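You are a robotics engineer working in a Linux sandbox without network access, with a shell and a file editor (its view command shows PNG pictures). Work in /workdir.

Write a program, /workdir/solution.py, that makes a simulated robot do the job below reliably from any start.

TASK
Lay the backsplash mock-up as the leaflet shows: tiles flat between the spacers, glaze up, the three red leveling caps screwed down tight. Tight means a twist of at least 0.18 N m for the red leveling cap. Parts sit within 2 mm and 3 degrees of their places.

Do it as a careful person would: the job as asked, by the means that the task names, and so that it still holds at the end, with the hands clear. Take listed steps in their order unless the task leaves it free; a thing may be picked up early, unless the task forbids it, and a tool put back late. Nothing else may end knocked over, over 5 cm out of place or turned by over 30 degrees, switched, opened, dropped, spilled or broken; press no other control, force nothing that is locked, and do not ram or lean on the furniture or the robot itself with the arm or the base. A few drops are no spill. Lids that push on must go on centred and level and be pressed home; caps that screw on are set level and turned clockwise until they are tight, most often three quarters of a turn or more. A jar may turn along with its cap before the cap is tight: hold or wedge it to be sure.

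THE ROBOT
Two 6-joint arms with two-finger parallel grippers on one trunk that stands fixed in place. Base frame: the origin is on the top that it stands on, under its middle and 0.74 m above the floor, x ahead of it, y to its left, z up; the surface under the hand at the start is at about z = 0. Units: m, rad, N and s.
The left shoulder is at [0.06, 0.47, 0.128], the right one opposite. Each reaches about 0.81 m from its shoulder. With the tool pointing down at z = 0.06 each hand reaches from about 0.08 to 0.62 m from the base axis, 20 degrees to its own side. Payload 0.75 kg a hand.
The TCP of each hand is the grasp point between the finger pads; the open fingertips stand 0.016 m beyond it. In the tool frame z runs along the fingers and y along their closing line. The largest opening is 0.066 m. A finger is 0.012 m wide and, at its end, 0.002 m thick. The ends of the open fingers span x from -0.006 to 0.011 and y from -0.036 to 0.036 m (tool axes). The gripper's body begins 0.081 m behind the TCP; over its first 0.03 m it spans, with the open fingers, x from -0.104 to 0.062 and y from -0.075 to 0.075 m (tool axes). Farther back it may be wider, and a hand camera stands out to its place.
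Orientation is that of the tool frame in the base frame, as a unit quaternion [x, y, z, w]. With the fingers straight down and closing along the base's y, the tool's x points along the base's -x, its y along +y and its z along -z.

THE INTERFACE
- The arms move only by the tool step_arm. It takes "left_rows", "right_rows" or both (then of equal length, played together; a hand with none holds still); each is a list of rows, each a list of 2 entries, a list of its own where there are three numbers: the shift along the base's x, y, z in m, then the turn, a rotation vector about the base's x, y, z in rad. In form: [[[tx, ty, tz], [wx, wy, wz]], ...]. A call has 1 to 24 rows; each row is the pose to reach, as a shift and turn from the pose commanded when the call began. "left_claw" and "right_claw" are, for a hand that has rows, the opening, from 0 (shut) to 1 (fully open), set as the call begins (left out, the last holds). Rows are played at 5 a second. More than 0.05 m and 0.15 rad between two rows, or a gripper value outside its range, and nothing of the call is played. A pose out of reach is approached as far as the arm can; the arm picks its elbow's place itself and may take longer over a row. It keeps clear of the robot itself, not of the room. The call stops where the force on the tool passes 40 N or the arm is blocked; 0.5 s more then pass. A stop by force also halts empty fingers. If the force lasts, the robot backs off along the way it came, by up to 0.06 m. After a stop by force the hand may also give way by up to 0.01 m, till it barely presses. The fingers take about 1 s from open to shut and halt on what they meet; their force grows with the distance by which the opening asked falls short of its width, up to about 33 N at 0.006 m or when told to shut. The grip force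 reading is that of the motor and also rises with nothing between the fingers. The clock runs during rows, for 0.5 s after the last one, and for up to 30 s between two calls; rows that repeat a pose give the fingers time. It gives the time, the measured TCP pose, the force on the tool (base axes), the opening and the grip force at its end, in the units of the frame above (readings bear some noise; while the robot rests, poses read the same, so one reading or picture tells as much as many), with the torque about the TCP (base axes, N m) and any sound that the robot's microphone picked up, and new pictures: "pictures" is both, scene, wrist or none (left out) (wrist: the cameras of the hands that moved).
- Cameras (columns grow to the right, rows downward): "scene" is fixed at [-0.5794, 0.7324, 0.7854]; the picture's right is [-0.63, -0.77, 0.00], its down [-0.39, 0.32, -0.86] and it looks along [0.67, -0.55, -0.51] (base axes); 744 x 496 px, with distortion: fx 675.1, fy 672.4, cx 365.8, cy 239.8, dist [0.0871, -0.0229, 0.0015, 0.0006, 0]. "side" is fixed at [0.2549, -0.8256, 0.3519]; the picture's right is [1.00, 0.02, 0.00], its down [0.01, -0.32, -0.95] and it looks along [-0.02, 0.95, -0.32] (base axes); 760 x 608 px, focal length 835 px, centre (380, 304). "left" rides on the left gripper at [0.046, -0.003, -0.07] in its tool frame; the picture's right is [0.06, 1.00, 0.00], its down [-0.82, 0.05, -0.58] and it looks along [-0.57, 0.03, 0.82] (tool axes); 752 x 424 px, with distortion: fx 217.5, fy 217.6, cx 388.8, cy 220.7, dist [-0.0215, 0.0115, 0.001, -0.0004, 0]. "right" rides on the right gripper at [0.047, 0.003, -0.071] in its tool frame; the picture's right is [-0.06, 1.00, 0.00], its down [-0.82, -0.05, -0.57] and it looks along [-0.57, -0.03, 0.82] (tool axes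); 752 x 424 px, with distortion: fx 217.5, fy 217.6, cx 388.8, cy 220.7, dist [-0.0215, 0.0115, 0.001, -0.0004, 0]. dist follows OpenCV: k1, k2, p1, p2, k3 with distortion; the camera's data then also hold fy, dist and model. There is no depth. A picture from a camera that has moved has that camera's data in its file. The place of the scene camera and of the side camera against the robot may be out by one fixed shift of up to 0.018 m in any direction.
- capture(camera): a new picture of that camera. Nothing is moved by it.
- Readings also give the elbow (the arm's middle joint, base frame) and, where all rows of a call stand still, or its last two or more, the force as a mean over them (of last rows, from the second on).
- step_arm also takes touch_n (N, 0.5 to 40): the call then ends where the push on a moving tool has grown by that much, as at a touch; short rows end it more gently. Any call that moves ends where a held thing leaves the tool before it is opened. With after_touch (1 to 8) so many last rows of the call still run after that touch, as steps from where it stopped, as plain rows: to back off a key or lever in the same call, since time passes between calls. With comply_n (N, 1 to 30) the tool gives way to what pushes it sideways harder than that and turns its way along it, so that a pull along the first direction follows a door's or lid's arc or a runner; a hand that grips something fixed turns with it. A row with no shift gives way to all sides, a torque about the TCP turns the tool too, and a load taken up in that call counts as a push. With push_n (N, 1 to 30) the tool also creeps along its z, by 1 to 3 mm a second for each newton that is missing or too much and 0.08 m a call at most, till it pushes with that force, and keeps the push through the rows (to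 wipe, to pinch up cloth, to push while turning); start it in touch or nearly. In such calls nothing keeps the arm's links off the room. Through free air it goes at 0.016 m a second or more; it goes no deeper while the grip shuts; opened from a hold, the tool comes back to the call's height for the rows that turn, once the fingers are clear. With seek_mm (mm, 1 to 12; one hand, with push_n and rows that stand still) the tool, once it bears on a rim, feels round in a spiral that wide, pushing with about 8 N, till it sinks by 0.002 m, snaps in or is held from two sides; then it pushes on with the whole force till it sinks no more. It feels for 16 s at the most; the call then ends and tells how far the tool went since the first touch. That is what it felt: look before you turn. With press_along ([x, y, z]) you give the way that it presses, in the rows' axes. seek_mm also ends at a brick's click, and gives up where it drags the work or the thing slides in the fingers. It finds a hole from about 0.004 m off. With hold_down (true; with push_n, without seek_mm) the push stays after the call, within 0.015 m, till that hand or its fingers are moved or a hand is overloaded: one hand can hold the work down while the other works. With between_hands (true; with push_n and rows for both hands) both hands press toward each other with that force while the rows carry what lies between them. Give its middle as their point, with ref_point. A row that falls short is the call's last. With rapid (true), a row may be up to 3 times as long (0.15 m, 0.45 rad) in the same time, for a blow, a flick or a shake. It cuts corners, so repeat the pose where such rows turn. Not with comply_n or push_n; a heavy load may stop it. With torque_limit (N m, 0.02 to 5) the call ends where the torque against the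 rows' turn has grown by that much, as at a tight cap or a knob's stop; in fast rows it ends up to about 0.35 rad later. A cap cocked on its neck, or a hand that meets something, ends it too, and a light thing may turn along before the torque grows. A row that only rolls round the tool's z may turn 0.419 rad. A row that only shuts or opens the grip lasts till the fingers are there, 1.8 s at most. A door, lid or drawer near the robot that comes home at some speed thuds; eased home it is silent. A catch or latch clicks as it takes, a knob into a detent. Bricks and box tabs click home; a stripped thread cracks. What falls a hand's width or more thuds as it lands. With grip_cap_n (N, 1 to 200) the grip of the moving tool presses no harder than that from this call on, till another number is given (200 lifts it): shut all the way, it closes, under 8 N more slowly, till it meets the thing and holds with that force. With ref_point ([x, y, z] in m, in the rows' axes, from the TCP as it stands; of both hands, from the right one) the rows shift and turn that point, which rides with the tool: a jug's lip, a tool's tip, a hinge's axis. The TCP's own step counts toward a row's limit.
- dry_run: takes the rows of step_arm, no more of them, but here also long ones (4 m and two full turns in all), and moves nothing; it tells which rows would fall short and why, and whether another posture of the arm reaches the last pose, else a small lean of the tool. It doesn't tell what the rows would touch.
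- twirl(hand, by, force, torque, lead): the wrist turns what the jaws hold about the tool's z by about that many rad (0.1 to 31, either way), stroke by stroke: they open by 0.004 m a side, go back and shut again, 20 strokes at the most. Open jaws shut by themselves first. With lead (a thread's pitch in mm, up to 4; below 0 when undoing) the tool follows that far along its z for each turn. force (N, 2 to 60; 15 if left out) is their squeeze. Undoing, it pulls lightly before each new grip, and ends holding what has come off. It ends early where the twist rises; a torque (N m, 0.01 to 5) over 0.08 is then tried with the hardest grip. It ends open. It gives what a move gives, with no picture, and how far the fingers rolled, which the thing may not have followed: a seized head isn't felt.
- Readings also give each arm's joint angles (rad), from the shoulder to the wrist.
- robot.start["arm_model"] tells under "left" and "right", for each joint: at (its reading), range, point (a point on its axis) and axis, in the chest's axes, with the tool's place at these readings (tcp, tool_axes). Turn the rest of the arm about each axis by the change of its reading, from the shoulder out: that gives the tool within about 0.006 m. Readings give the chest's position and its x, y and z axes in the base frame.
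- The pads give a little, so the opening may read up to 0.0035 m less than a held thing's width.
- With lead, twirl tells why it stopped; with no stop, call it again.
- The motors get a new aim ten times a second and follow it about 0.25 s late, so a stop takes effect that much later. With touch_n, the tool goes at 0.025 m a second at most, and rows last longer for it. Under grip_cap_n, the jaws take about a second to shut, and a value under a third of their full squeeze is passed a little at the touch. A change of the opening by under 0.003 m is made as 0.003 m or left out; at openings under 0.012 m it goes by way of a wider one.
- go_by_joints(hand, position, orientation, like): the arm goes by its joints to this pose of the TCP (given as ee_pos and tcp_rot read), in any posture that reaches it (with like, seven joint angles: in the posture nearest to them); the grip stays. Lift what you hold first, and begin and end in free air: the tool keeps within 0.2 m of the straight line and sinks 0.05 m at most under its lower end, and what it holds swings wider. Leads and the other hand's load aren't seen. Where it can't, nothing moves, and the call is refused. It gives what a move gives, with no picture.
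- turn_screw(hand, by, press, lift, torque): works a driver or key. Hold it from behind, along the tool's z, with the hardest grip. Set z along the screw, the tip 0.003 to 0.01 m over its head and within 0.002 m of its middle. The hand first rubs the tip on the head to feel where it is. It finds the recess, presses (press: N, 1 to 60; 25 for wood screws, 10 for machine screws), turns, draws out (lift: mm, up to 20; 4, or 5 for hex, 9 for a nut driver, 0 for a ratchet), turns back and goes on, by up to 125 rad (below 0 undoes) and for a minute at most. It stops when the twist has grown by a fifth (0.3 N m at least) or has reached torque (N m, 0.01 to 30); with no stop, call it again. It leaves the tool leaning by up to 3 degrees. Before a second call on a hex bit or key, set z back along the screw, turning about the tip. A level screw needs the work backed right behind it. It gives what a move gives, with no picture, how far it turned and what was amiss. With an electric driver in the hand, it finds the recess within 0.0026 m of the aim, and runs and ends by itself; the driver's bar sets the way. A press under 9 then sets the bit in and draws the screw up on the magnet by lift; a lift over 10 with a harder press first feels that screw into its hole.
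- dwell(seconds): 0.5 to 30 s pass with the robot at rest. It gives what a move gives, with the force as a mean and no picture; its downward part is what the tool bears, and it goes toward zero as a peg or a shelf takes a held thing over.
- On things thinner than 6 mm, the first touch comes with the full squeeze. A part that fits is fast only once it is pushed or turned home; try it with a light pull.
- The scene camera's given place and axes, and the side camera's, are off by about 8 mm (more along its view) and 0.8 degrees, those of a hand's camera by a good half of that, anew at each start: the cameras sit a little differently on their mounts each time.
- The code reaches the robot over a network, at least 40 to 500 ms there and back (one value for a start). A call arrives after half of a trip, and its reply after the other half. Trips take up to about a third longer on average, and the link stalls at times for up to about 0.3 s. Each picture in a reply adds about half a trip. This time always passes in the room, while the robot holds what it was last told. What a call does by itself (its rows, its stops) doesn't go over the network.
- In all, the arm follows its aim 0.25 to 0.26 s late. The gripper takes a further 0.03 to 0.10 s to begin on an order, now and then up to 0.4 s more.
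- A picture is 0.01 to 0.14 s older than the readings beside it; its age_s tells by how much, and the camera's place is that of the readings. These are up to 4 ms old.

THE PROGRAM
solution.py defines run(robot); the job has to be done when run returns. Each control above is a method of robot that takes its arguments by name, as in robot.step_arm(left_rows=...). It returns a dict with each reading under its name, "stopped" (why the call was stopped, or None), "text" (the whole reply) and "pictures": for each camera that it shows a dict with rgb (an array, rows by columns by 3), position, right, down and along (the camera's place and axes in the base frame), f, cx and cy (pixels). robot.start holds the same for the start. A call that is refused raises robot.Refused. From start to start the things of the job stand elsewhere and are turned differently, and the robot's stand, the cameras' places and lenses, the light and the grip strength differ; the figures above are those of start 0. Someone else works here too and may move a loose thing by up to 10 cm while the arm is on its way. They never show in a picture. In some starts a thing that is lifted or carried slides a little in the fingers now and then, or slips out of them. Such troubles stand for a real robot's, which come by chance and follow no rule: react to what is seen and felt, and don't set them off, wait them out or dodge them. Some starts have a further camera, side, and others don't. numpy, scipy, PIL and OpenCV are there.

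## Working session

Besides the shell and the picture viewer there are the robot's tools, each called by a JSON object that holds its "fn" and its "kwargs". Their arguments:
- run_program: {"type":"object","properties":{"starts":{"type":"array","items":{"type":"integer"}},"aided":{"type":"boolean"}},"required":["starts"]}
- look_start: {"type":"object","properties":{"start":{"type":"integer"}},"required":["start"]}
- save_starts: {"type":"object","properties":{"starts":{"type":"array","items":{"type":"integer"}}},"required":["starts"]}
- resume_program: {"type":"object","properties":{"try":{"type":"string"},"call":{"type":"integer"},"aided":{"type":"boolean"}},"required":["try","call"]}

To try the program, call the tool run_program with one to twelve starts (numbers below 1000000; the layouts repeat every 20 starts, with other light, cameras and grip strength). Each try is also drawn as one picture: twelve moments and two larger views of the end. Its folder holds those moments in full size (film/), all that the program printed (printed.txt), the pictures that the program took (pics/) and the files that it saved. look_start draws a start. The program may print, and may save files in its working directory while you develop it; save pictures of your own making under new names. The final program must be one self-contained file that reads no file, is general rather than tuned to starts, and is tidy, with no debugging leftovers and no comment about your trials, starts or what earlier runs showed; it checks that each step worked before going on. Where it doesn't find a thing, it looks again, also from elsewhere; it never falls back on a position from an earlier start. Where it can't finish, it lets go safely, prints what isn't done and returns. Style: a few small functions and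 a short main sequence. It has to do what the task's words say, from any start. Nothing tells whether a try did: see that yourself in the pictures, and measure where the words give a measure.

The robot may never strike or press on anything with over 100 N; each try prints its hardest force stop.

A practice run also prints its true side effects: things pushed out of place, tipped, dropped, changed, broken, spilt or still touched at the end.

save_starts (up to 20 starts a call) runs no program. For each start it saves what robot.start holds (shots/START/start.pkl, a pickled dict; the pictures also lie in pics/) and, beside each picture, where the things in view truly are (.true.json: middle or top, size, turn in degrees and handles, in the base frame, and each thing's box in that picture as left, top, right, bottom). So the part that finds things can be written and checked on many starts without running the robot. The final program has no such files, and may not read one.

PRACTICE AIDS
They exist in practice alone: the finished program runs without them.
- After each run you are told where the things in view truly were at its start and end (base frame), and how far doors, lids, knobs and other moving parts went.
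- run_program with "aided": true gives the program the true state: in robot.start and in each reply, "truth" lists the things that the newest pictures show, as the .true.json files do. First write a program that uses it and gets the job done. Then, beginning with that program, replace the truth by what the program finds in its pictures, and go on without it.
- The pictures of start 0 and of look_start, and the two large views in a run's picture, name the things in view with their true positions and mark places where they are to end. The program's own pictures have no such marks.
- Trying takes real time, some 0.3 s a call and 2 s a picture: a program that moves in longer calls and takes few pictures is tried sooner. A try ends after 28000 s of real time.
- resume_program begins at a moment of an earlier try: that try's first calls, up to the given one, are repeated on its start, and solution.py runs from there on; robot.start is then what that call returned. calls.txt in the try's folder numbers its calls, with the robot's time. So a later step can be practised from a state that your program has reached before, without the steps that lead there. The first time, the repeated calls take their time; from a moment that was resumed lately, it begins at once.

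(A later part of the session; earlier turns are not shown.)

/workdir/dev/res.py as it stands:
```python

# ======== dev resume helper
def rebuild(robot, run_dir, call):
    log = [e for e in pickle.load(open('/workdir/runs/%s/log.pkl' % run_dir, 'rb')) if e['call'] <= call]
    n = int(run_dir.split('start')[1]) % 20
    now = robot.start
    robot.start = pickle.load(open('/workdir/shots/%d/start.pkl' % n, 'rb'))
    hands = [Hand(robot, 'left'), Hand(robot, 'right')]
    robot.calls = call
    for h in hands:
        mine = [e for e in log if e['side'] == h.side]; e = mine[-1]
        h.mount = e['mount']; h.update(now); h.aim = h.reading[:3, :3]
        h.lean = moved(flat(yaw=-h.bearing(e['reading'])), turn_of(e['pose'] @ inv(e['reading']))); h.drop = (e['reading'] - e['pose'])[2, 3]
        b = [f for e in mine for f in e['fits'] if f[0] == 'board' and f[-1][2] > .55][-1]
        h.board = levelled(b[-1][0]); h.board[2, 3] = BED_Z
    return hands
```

```bash
cd /workdir && cat build.sh && wc -l dev/p1.py dev/p2.py dev/p3.py dev/dbg.py dev/res.py && cat dev/p1.py
```

```text
cd /workdir; cat dev/p1.py dev/p2.py dev/p3.py dev/dbg.py dev/res.py $1 > solution.py; cp solution.py /tmp/sol.py; (cd /tmp; python -c "import sol")
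  370 dev/p1.py
  196 dev/p2.py
  471 dev/p3.py
   70 dev/dbg.py
   16 dev/res.py
 1123 total
"""Lay the backsplash mock-up: seven tiles between the spacers, then three leveling caps.

Lengths are in mm and angles in rad. Poses are 4 x 4 matrices. The board's frame lies on the
bed in the middle of the tile field, x along the rows and y away from the label. A tile's
frame lies in the middle of its glaze, a cap's in the middle of its top.
"""
import itertools
from collections import namedtuple

import cv2
import numpy as np
from numpy.linalg import inv, norm
from scipy.spatial.transform import Rotation

DEG = np.pi / 180
BRIGHT = np.array([1, 1, 1]) / 3
COOL = np.array([-0.8, -0.8, 1.6])
BLUE = np.array([0, 0.3, 0.7])
GREEN = np.array([-1.0, 1.0, 0])
RED = np.array([1.0, -0.6, -0.4])

Kind = namedtuple("Kind", "name length width height colour")
WHITE = Kind("white tile", 99, 48, 10, BLUE)
ACCENT = Kind("green accent tile", 99, 48, 10, GREEN)
HALF = Kind("green half tile", 48, 48, 10, GREEN)
CAP = Kind("leveling cap", 37, 37, 33, RED)

BED_Z = 30.0
RIM = 5.0
TIP = 16.0
STRAP_TOP = 34.0
STRAPS = [(0, 25.5), (-51, -25.5), (51, -25.5)]
# Spacers and trim as middle x, middle y, half length in x, half length in y.
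SPACERS = ([(x, y, 10.8, 1) for x in (-84.2, -25.1, 25.1, 84.2) for y in (-25.5, 25.5)]
           + [(x, y, 1, 13.8) for x, y in ((0, 51), (0, -51), (51, 0), (-51, 0))])
TRIM = [(0, 77.3, 101.3, 1.75), (0, -77.3, 101.3, 1.75), (103, 0, 1.75, 75.6), (-103, 0, 1.75, 75.6)]
OUTLINE = (0, -4.75, 140, 110)
LABEL = (0, -99.2, 75.3, 8.05)


# ---------------------------------------------------------------- poses

def pose(turn=(0, 0, 0), shift=(0, 0, 0)):
    matrix = np.eye(4)
    matrix[:3, :3] = cv2.Rodrigues(np.array(turn, float))[0]
    matrix[:3, 3] = shift
    return matrix


def flat(x=0, y=0, z=0, yaw=0):
    return pose((0, 0, yaw), (x, y, z))


def moved(frame, points):
    return np.asarray(points, float) @ frame[:3, :3].T + frame[:3, 3]


def turn_of(frame):
    return Rotation.from_matrix(frame[:3, :3]).as_rotvec()


def yaw_of(frame):
    return np.arctan2(frame[1, 0], frame[0, 0])


def tilt_of(frame):
    return np.arccos(min(1.0, abs(frame[2, 2])))


def wrap(angle, period=2 * np.pi):
    return (angle + period / 2) % period - period / 2


# ---------------------------------------------------------------- pictures

class View:
    """A hand camera's picture, with the camera's pose and a mask of what the fingers leave free."""

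    def __init__(self, picture, camera=None):
        self.rgb = cv2.GaussianBlur(picture["rgb"].astype(np.float32), (0, 0), 0.6)
        self.focal = np.array([picture["f"], picture.get("fy", picture["f"])])
        self.centre = np.array([picture["cx"], picture["cy"]])
        self.dist = picture.get("dist", np.zeros(5))
        self.camera = camera
        self.free = np.pad(np.ones(np.array(self.rgb.shape[:2]) - 6, np.float32), 3)

    def pixels(self, points):
        """Pixels of points in the camera's frame."""
        xy = np.clip(points[..., :2] / np.maximum(points[..., 2:], 1), -3, 3)
        x, y, r = xy[..., 0], xy[..., 1], (xy ** 2).sum(-1)
        k1, k2, p1, p2, k3 = self.dist
        gain = 1 + r * (k1 + r * (k2 + r * k3))
        bent = np.stack([x * gain + 2 * p1 * x * y + p2 * (r + 2 * x * x),
                         y * gain + 2 * p2 * x * y + p1 * (r + 2 * y * y)], -1)
        return bent * self.focal + self.centre

    def sample(self, pixels):
        """Colours at a grid of pixels, and whether they are in free view."""
        grid = pixels.astype(np.float32)
        return (cv2.remap(self.rgb, grid, None, cv2.INTER_CUBIC, borderMode=cv2.BORDER_REPLICATE),
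                cv2.remap(self.free, grid, None, cv2.INTER_NEAREST))

    def plan(self, frame, half, step):
        """The picture as laid on the x-y plane of a frame, out to +-half."""
        x, y = np.meshgrid(np.arange(-half, half + 1, step), np.arange(-half, half + 1, step))
        points = np.stack([x, y, 0 * x], -1)
        return self.sample(self.pixels(moved(inv(self.camera) @ frame, points)))

    def hide_fingers(self, mount, opening):
        rows, columns = self.free.shape
        for side in (-1, 1):
            corners = np.array([(-18, 3, -26), (-2, -1.2, 16.5), (9.5, -1.2, 16.5), (9.5, 3, 16.5), (17, 17.5, -16)])
            rim = self.pixels(moved(inv(mount), (corners + (0, opening / 2, 0)) * (1, side, 1)))
            edge = columns * (side > 0)
            around = [(edge, rim[-1, 1] - 14), (edge, rows), (rim[0, 0], rows)]
            cv2.fillPoly(self.free, [np.vstack([rim, around]).astype(np.int32)], 0)


# ---------------------------------------------------------------- edge models
# An edge model has a row for each point: place, tangent, outward way, the colour that is
# stronger inside the edge than outside it, and how much any other change of colour counts.

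def line(start, end, outward, colour, spacing=2.5, lenience=0):
    start, end = np.array(start, float), np.array(end, float)
    length = norm(end - start)
    share = np.linspace(0.08, 0.92, max(2, int(length / spacing)))[:, None]
    rest = np.r_[(end - start) / length, outward, colour, lenience]
    return np.c_[start + share * (end - start), np.tile(rest, (len(share), 1))]


def sides(box, z, eye):
    """For each side of a level rectangle: its ends, its outward way, and whether it faces the eye."""
    x, y, a, b = box
    for nx, ny in ((1, 0), (-1, 0), (0, 1), (0, -1)):
        middle, half = np.array([x + nx * a, y + ny * b, z]), np.array([abs(ny) * a, abs(nx) * b, 0])
        yield middle - half, middle + half, (nx, ny, 0), (eye - middle) @ (nx, ny, 0) > 0


def placed(frame, edges):
    turn = frame[:3, :3].T
    return np.c_[moved(frame, edges[:, :3]), edges[:, 3:6] @ turn, edges[:, 6:9] @ turn, edges[:, 9:]]


def unhidden(edges, eye, things):
    """The edge points that none of the things, given as (kind, frame), hides from the eye."""
    for kind, frame in things:
        half = np.array([kind.length, kind.width, kind.height]) / 2
        inside = inv(frame @ flat(z=-half[2]))
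        start = moved(inside, eye)
        way = moved(inside, edges[:, :3]) - start + 1e-9
        bounds = (np.array([-half - 1, half + (1, 1, -0.5)])[:, None] - start) / way
        enter, leave = bounds.min(0).max(1), bounds.max(0).min(1)
        edges = edges[(enter > leave) | (enter > 1)]
    return edges


def finger_edges(opening):
    edges = []
    for side in (-1, 1):
        def at(x, y, z):
            return x, side * (opening / 2 + y), z
        edges += [line(at(0, -0.2, TIP), at(7.5, -0.2, TIP), (0, -side, 0), -BRIGHT, 0.7),
                  line(at(-1.04, -0.2, TIP), at(-16.83, 4.25, -26), (0, -side, 0), -BRIGHT, 1.7),
                  line(at(8.45, 2.41, TIP), at(15.11, 17.57, -18), (1, 0, 0), -BRIGHT, 1.5)]
    return np.vstack(edges)


def tile_edges(kind, eye, lifted):
    glossy = kind.colour is GREEN
    inset = 0.15 if glossy else 0.25
    edges = []
    for start, end, outward, facing in sides((0, 0, kind.length / 2 - inset, kind.width / 2 - inset), -0.3, eye):
        edges.append(line(start, end, outward, kind.colour + (glossy and facing) * BRIGHT / 2, 1.5, (glossy and not facing) / 2))
        if lifted and (eye - start) @ outward > 12:
            edges.append(line(start - (0, 0, 9.4), end - (0, 0, 9.4), outward, kind.colour, 2))
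    return np.vstack(edges)


def cap_edges(eye):
    angle = np.arange(0, 360, 6) * DEG
    outward = np.c_[np.cos(angle), np.sin(angle), 0 * angle]
    tangent = np.c_[-np.sin(angle), np.cos(angle), 0 * angle]
    hole = np.c_[outward * 5, tangent, outward, np.tile((-1, 0, 0, 0), (len(angle), 1))]
    rim = outward * 19.05
    rim[:, 2] = np.where(((eye - rim) * outward).sum(1) > 0, -33, -28)
    on_top = rim + (eye - rim) * np.linspace(0, 1, 12)[:, None, None] * (-rim[:, 2:] / (eye[2] - rim[:, 2:]))
    seen = norm(on_top[..., :2], axis=-1).min(0) > 15.5
    return np.vstack([hole[::2], np.c_[rim, tangent, outward, np.tile((*RED, 0), (len(angle), 1))][seen]])


def part_edges(kind, eye, lifted=False):
    return cap_edges(eye) if kind is CAP else tile_edges(kind, eye, lifted)


def board_edges(eye, fine=True):
    edges = [line(a, b, out, COOL, 3) for a, b, out, _ in sides(OUTLINE, 0, eye)]
    edges += [line(a, b, out, -COOL, 3) for a, b, out, _ in sides(LABEL, 0, eye)]
    for box in (SPACERS + TRIM) * fine:
        edges += [line(a, b, out, BRIGHT, 2 if box in SPACERS else 3)
                  for a, b, out, facing in sides(box, RIM + 0.3, eye) if not facing and norm(b - a) > 10]
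    return np.vstack(edges)


# ---------------------------------------------------------------- fitting

def measure(view, edges, reach):
    """Look across each edge point (camera's frame) for the edge: pixel, normal, strength, in view."""
    here = view.pixels(edges[:, :3])
    tangent = view.pixels(edges[:, :3] + 0.1 * edges[:, 3:6]) - here
    normal = tangent[:, ::-1] * (1, -1) / (norm(tangent, axis=1, keepdims=True) + 1e-12)
    normal *= np.sign(((view.pixels(edges[:, :3] + 0.1 * edges[:, 6:9]) - here) * normal).sum(1))[:, None]
    steps = np.arange(-reach - 1, reach + 1.1, 0.5)
    colours, free = view.sample(here[:, None] + steps[:, None] * normal[:, None])
    change = (colours[:, :-2] - colours[:, 2:]) * free[:, 1:-1, None]
    slope = np.einsum("nsc,nc->ns", change, edges[:, 9:12]).clip(0) + (reach <= 2) * edges[:, 12:] * norm(change, axis=2)
    before, middle, after, steps = slope[:, :-2], slope[:, 1:-1], slope[:, 2:], steps[2:-2]
    peaks = np.where((middle >= before) & (middle > after), middle, 0)
    best = np.arange(len(edges)), (peaks * np.exp(-0.7 * (steps / reach) ** 2)).argmax(1)
    bend = np.minimum(before[best] - 2 * middle[best] + after[best], -1e-6)
    offset = steps[best[1]] + np.clip(0.25 * (before[best] - after[best]) / bend, -0.5, 0.5)
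    return here + offset[:, None] * normal, normal, peaks[best], free[:, len(steps) // 2 + 2] > 0


Fit = namedtuple("Fit", "frame hits share")


def fit(shots, start, doubt, reaches, prior=None):
    """Fit a frame, given in the camera's, to (view, edges) pairs; doubt holds it near the prior."""
    view, frame = shots[0][0], start
    prior = start if prior is None else prior
    points = np.vstack([edges[:, :3] for _, edges in shots])
    nudges = np.array([np.eye(4)] + [pose(d[:3], d[3:]) for d in np.diag([1e-5] * 3 + [1e-3] * 3)])
    for reach in reaches:
        found = [measure(shot, placed(frame, edges), reach) for shot, edges in shots]
        target, normal, strength, free = map(np.concatenate, zip(*found))
        trust = np.clip((strength - 3) / 6, 0, 1) * free
        for _ in range(4):
            frames = frame @ nudges
            shifted = points @ frames[:, :3, :3].transpose(0, 2, 1) + frames[:, None, :3, 3]
            misses = ((view.pixels(shifted) - target) * normal).sum(-1)
            slopes = (misses[1:] - misses[0]).T / ([1e-5] * 3 + [1e-3] * 3)
            weight = trust / (1 + (misses[0] / (reach / 4)) ** 2) / (reach / 2) ** 2
            off = inv(prior) @ frame
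            step = np.linalg.solve(slopes.T * weight @ slopes + np.diag(np.power(doubt, -2.0)),
                                   -slopes.T @ (weight * misses[0]) - np.r_[turn_of(off), off[:3, 3]] / np.square(doubt))
            frame = frame @ pose(step[:3], step[3:])
    hits = (trust * (abs(misses[0]) < 0.8)).sum()
    return Fit(frame, hits, hits / max(1, free.sum()))


def spread(tilt, yaw, across, height):
    return np.array([tilt * DEG, tilt * DEG, yaw * DEG, across, across, height], float)


def likely_shifts(view, edges, frame, shifts, count):
    """Those of the shifts of a frame that lay its edges best on the picture's."""
    edges = placed(frame, edges)
    here, normal = view.pixels(edges[:, :3]), measure(view, edges, 1)[1]
    pixels = view.pixels(edges[:, :3] + (shifts @ frame[:3, :3].T)[:, None])
    (inner, free), (outer, _) = view.sample(pixels - 2 * normal), view.sample(pixels + 2 * normal)
    score = (np.clip(np.einsum("knc,nc->kn", inner - outer, edges[:, 9:12]), -20, 40) * free).sum(1)
    return [frame @ pose(shift=shift) for shift in shifts[np.argsort(-score)[:count]]]


def grid(*axes):
    return np.array(list(itertools.product(*axes)), float)


def fit_mount(shots, nominal):
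    """The camera's true pose on the hand, from the fingers' outlines in (view, opening) pairs."""
    shots = [(view, finger_edges(opening)) for view, opening in shots]
    steps = np.arange(-16, 17, 2)
    starts = likely_shifts(*shots[0], inv(nominal), grid(steps, steps, steps), 6)
    fits = [fit(shots, start, spread(0.6, 0.6, 8, 8), (5, 3, 2, 1.5, 1.5), inv(nominal)) for start in starts]
    best = max(fits, key=lambda result: result.hits)
    return best._replace(frame=inv(best.frame))


def fit_board(view, guess, laid, others, doubt):
    """The board's pose near a guess. Laid parts are given in its frame, others in the base's."""
    eye = moved(inv(guess), view.camera[:3, 3])
    others = [(kind, inv(guess) @ frame) for kind, frame in others]
    edges = [unhidden(board_edges(eye), eye, laid + others)]
    for index, (kind, frame) in enumerate(laid):
        outline = placed(frame, part_edges(kind, moved(inv(frame), eye)))[::3]
        edges.append(unhidden(outline, eye, others + [part for part in laid if part[0] is CAP and kind is not CAP]))
    shots, prior = [(view, np.vstack(edges))], inv(view.camera) @ guess
    coarse = [(view, unhidden(board_edges(eye, False), eye, laid + others))]
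    steps = np.linspace(-2, 2, 17) * doubt[3]
    starts = [prior, fit(coarse, prior, doubt, (16, 12, 8, 5, 3)).frame]
    starts += likely_shifts(*shots[0], prior, grid(steps, steps, (-doubt[5], 0, doubt[5])), 2)
    best = max((fit(shots, start, doubt, (6, 4, 3, 2, 1.5), prior) for start in starts), key=lambda result: result.hits)
    return best._replace(frame=view.camera @ best.frame)


def fit_part(view, kind, guess, doubt, others=(), lifted=False):
    """A tile's or a cap's pose near a guess."""
    eye, prior = moved(inv(guess), view.camera[:3, 3]), inv(view.camera) @ guess
    edges = unhidden(part_edges(kind, eye, lifted), eye, [(other, inv(guess) @ frame) for other, frame in others])
    if len(edges) < 20:
        return Fit(guess, 0, 0)
    steps = np.linspace(-2, 2, 11)
    starts = [prior] + likely_shifts(view, edges, prior, grid(steps * doubt[3], steps * doubt[4], steps[1::2] * doubt[5]), 2)
    tries = [(prior, (2, 2, 1.5))] + [(start, (6, 4, 3, 2, 1.5)) for start in starts]
    best = max((fit([(view, edges)], start, doubt, reaches, prior) for start, reaches in tries), key=lambda result: result.hits)
    return best._replace(frame=view.camera @ best.frame)


# ---------------------------------------------------------------- searching

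def search_board(view, around):
    """A rough pose of the board: a grey rectangle with a yellow label, on warm wood."""
    half, step = 320, 4
    colours, free = view.plan(flat(*around, BED_Z), half, step)
    warmth = np.log((colours[..., :2].clip(0).mean(-1) + 10) / (colours[..., 2].clip(0) + 10))
    level = np.percentile(warmth[free > 0], (10, 75)).mean()
    grey = (np.clip((level - warmth) / 0.08, -1, 1) * free).astype(np.float32)
    x, y = np.meshgrid(*[np.arange(-200, 201, step)] * 2)
    best = (-np.inf,)
    for yaw in np.arange(0, 360, 3) * DEG:
        along, across = x * np.cos(yaw) + y * np.sin(yaw), y * np.cos(yaw) - x * np.sin(yaw)

        def within(box, margin=0):
            return 1.0 * (abs(along - box[0]) < box[2] + margin) * (abs(across - box[1]) < box[3] + margin)
        pattern = 2 * within(OUTLINE) - within(OUTLINE, 14) - 0.7 * within(OUTLINE, -30) - 2 * within(LABEL)
        _, score, _, (column, row) = cv2.minMaxLoc(cv2.filter2D(grey, -1, pattern, borderType=cv2.BORDER_CONSTANT))
        best = max(best, (score, column * step - half, row * step - half, yaw))
    return flat(around[0] + best[1], around[1] + best[2], BED_Z, best[3])


def search_tiles(view, kind, around, z, half=220):
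    """Rough poses of rectangles of a tile's size and colour that stand out on all four sides."""
    step, found = 2, []
    a, b = kind.length // 2 // step, kind.width // 2 // step
    for yaw in np.arange(0, 90 if kind is HALF else 180, 5) * DEG:
        frame = flat(*around, z, yaw)
        colours, free = view.plan(frame, half, step)
        tone = (colours @ kind.colour).astype(np.float32)
        contrast = []
        for axis, reach, length in ((1, a, b), (0, b, a)):
            window = (1, 2 * length - 5) if axis else (2 * length - 5, 1)
            seen = np.roll(free, 2, axis) * np.roll(free, -2, axis)
            rise = np.clip(np.roll(tone, -2, axis) - np.roll(tone, 2, axis), -50, 50) * seen
            rise = cv2.blur(rise, window) / np.maximum(cv2.blur(seen, window), 0.5)
            contrast += [np.roll(rise, reach, axis), -np.roll(rise, -reach, axis)]
        score = np.min(contrast, 0) + 0.3 * np.mean(contrast, 0)
        for row, column in zip(*np.nonzero((score == cv2.dilate(score, np.ones((15, 15)))) & (np.min(contrast, 0) > 8))):
            found.append((score[row, column], frame @ flat(column * step - half, row * step - half)))
    return distinct([frame for _, frame in sorted(found, key=lambda item: -item[0])])


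def search_caps(view, around, z, half=220):
    """Rough poses of caps: dark holes in red tops."""
    colours, free = view.plan(flat(*around, z), half, 1)
    red, rest = colours[..., 0], colours[..., 1:].mean(-1)
    ring = cv2.circle(np.zeros((23, 23), np.float32), (11, 11), 9, 1, 1)
    all_red = cv2.filter2D(((red > 1.45 * rest + 10) & (free > 0)).astype(np.float32), -1, ring / ring.sum())
    dark = 1 - cv2.blur(red, (5, 5)) / (cv2.filter2D(red, -1, ring / ring.sum()) + 1)
    score = (dark * (all_red > 0.9)).astype(np.float32)
    rows, columns = np.nonzero((score == cv2.dilate(score, np.ones((21, 21)))) & (score > 0.35))
    order = np.argsort(-score[rows, columns])
    return distinct([flat(around[0] + columns[i] - half, around[1] + rows[i] - half, z) for i in order])


def distinct(frames, apart=25):
    kept = []
    for frame in frames:
        if all(norm((frame - other)[:2, 3]) > apart for other in kept):
            kept.append(frame)
    return kept
```

```bash
cd /workdir && cat dev/p2.py
```

```text
# ---------------------------------------------------------------- the hands

DOWN = np.diag([-1.0, 1, -1, 1])
SLACK = np.array([2.5, 12, 4, 2, 2, 2]) / 1000
FULL_OPENING = 66.0
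EASY_STRETCH, FULL_STRETCH = 588, 600


class Trouble(Exception):
    """A step that did not work."""


def above(frame, height):
    return flat(z=height) @ frame


def levelled(frame):
    return flat(*frame[:3, 3], yaw_of(frame))


def gap(target, frame):
    """Shift and turn, in the base's axes, from a frame to a target."""
    return np.r_[(target - frame)[:3, 3], turn_of(target @ inv(frame))]


def camera_of(picture):
    axes = Rotation.from_matrix(np.array([picture[axis] for axis in ("right", "down", "along")]).T)
    return pose(axes.as_rotvec(), np.array(picture["position"]) * 1000)


class Hand:
    """One arm: its readings, what its camera has shown of their errors, and its moves."""

    def __init__(self, robot, side):
        self.robot, self.side = robot, side
        self.update(robot.start)
        self.model = robot.start["arm_model"][side]
        self.shoulder = np.array(self.model["point"][0][:2]) * 1000
        self.lean, self.drop, self.lag = np.zeros(3), 0.0, np.zeros(6)
        self.mount = self.nominal_mount = inv(self.reading) @ camera_of(robot.start["pictures"][side])
        self.aim = self.reading[:3, :3]
        self.board = self.load = None

    def update(self, state):
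        self.state = state
        self.reading = pose(Rotation.from_quat(self.read("tcp_rot")).as_rotvec(), self.read("ee_pos") * 1000)

    def read(self, name):
        return np.array(self.state[f"{self.side}_{name}"])

    @property
    def opening(self):
        return float(self.read("opening")) * 1000

    @property
    def twist(self):
        """The torque with which the wrist turns clockwise, in N m."""
        return -self.read("moment") @ self.reading[:3, 2]

    @property
    def pose(self):
        """The reading, corrected for the lean and the height error seen so far."""
        frame = self.reading.copy()
        frame[:3, :3] = pose(moved(flat(yaw=self.bearing(frame)), self.lean))[:3, :3] @ frame[:3, :3]
        return above(frame, -self.drop)

    def carried(self):
        return [(self.load.kind, self.pose @ self.load.hold)] if self.load else []

    def bearing(self, frame):
        return np.arctan2(*(frame[:2, 3] - self.shoulder)[::-1])

    def roll(self, frame):
        """The wrist's roll for a tool pose: 0 with the camera toward the shoulder."""
        return wrap(yaw_of(frame @ DOWN) - self.bearing(frame))

    def stretch(self, frame):
        """How far the wrist is from the shoulder at a tool pose."""
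        return norm(moved(frame, (0, 0, -200)) - (*self.shoulder, 128))

    def jacobian(self):
        frame, columns = np.eye(4), []
        for axis, point, zero, angle in zip(*(self.model[key] for key in ("axis", "point", "at")), self.read("joint angles")):
            if any(axis):
                point = np.array(point) * 1000
                columns.append((frame[:3, :3] @ axis, moved(frame, point)))
                frame = frame @ pose(np.multiply(axis, angle - zero), point) @ pose(shift=-point)
        tcp = moved(frame, np.array(self.model["tcp"]) * 1000)
        return np.array([np.r_[np.cross(axis, tcp - point), axis] for axis, point in columns]).T

    def play(self, rows, opening=None, **options):
        """Play rows of shift and turn, and keep track of how far friction holds each joint back."""
        before = self.reading
        orders = {f"{self.side}_rows": [[list(row[:3] / 1000), list(row[3:])] for row in np.array(rows, float)]}
        if opening is not None:
            orders[f"{self.side}_claw"] = opening / FULL_OPENING
        self.update(self.robot.step_arm(**orders, **options))
        missed = gap(pose(rows[-1][3:]) @ before, self.reading)
        missed[:3] = rows[-1][:3] - (self.reading - before)[:3, 3]
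        self.lag = np.clip(self.lag + np.linalg.lstsq(self.jacobian(), missed, rcond=None)[0], -SLACK, SLACK)
        self.aim = self.reading[:3, :3] if self.state["stopped"] else pose(rows[-1][3:])[:3, :3] @ self.aim
        return self.state["stopped"]

    def travel(self, target, pace=40, **options):
        """Go straight to a pose, rolling the wrist the way that its range allows."""
        start = self.pose
        spin = self.roll(target) - self.roll(start) + wrap(self.bearing(target) - self.bearing(start))
        shift, tilt = (target - start)[:3, 3], turn_of(target @ inv(flat(yaw=spin) @ start))
        count = int(1.25 * max(norm(shift) / pace, (abs(spin) + norm(tilt)) / 0.145)) + 1
        share = np.linspace(0, 1, count + 1)
        share -= np.sin(2 * np.pi * share) / (8 * np.pi)
        turns = [pose(tilt * part) @ flat(yaw=spin * part) for part in share]
        for first in range(0, count, 18):
            rows = [np.r_[shift * (share[i] - share[first]), turn_of(turns[i] @ turns[first].T)]
                    for i in range(first + 1, min(first + 18, count) + 1)]
            if self.play(rows, **options):
                raise Trouble(f"the {self.side} arm was stopped: {self.state['stopped']}")

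    def nudge(self, step, pace=8, **options):
        """Make a small step, taking up each joint's slack in the way that it has to turn."""
        jacobian = self.jacobian()
        joints = np.linalg.lstsq(jacobian, step, rcond=None)[0]
        needed = abs(joints) * norm(jacobian * np.array([1, 1, 1, 50, 50, 50])[:, None], axis=0) > 0.4
        slack = jacobian @ ((np.sign(joints) * SLACK - self.lag) * needed)
        count = int(max(norm(step[:3]) / pace, norm(step[3:]) / 0.06)) + 1
        return self.play([slack + step * (i + 1) / count for i in range(count)], **options)

    def settle(self, target, within=1.0, tries=6):
        """Nudge the tool till it is at a pose; tells the miss that is left, in mm."""
        for attempt in range(tries + 1):
            step = gap(target, self.pose)
            miss = max(norm(step[:2]), abs(step[2]), 80 * norm(step[3:]))
            blocked = attempt > 1 and miss > within + 2.5
            if miss < within * (1 + 0.1 * attempt) or attempt == tries or blocked or self.nudge(step):
                return miss

    def reach(self, target, within=2.0, pace=40):
        """Go to a pose in free air, or as near to it as the arm's length allows."""
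        while self.stretch(target) > FULL_STRETCH - 2:
            target = flat(*moved(flat(yaw=self.bearing(target)), (-1, 0, 0))) @ target
        if norm(gap(target, self.pose) / (1, 1, 1, 0.005, 0.005, 0.005)) > 30:
            self.travel(target, pace)
        return self.settle(target, within)

    def rise(self, z):
        """Lift the tool straight up to a height, if it is lower."""
        if self.pose[2, 3] < z - 5:
            self.nudge(np.r_[0, 0, z - self.pose[2, 3], 0, 0, 0], pace=14)

    def renew_aim(self):
        """Command the pose that is read, so that the commanded axis of the tool is known exactly."""
        self.aim = self.reading[:3, :3]
        self.update(self.robot.go_by_joints(hand=self.side, position=list(self.read("ee_pos")),
                                            orientation=list(self.read("tcp_rot")), like=list(self.read("joint angles"))))

    def spin(self, angle, pace, lead=0, **options):
        """Roll the wrist alone, clockwise as seen from above, sinking by a thread's lead."""
        calls = int(abs(angle) / pace / 22) + 1
        parts = np.linspace(0, angle / calls, int(abs(angle) / calls / pace) + 2)[1:]
        return any(self.play([np.r_[0, 0, -lead * part / (2 * np.pi), self.aim[:, 2] * part] for part in parts], **options)
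                   for _ in range(calls))

    def jaws(self, opening, **options):
        self.play(np.zeros((3, 6)), opening, **options)

    def look(self):
        picture = self.robot.capture(camera=self.side)["pictures"][self.side]
        self.reading = camera_of(picture) @ inv(self.nominal_mount)
        view = View(picture, self.pose @ self.mount)
        view.hide_fingers(self.mount, self.opening)
        return view

    def calibrate(self):
        """Find how the camera sits on the hand, from the fingers at two openings."""
        shots = []
        for opening in (30, FULL_OPENING):
            self.jaws(opening)
            shots.insert(0, (View(self.robot.capture(camera=self.side)["pictures"][self.side]), self.opening))
        result = fit_mount(shots, self.nominal_mount)
        if result.share > 0.8:
            self.mount = result.frame
        return result.share > 0.8

    def note_board(self, view, board):
        """Take over the board's pose, and correct the hand's lean and height, since the board lies level."""
        seen = inv(view.camera) @ board
        self.lean += moved(flat(yaw=-self.bearing(self.reading)), np.cross(board[:3, 2], (0, 0, 1)))
        self.drop += (self.pose @ self.mount @ seen)[2, 3] - BED_Z
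        view.camera = self.pose @ self.mount
        self.board = levelled(view.camera @ seen)

    def park(self):
        self.rise(140)
        self.travel(flat(280, np.sign(self.shoulder[1]) * 295, 230) @ DOWN, 48)
```

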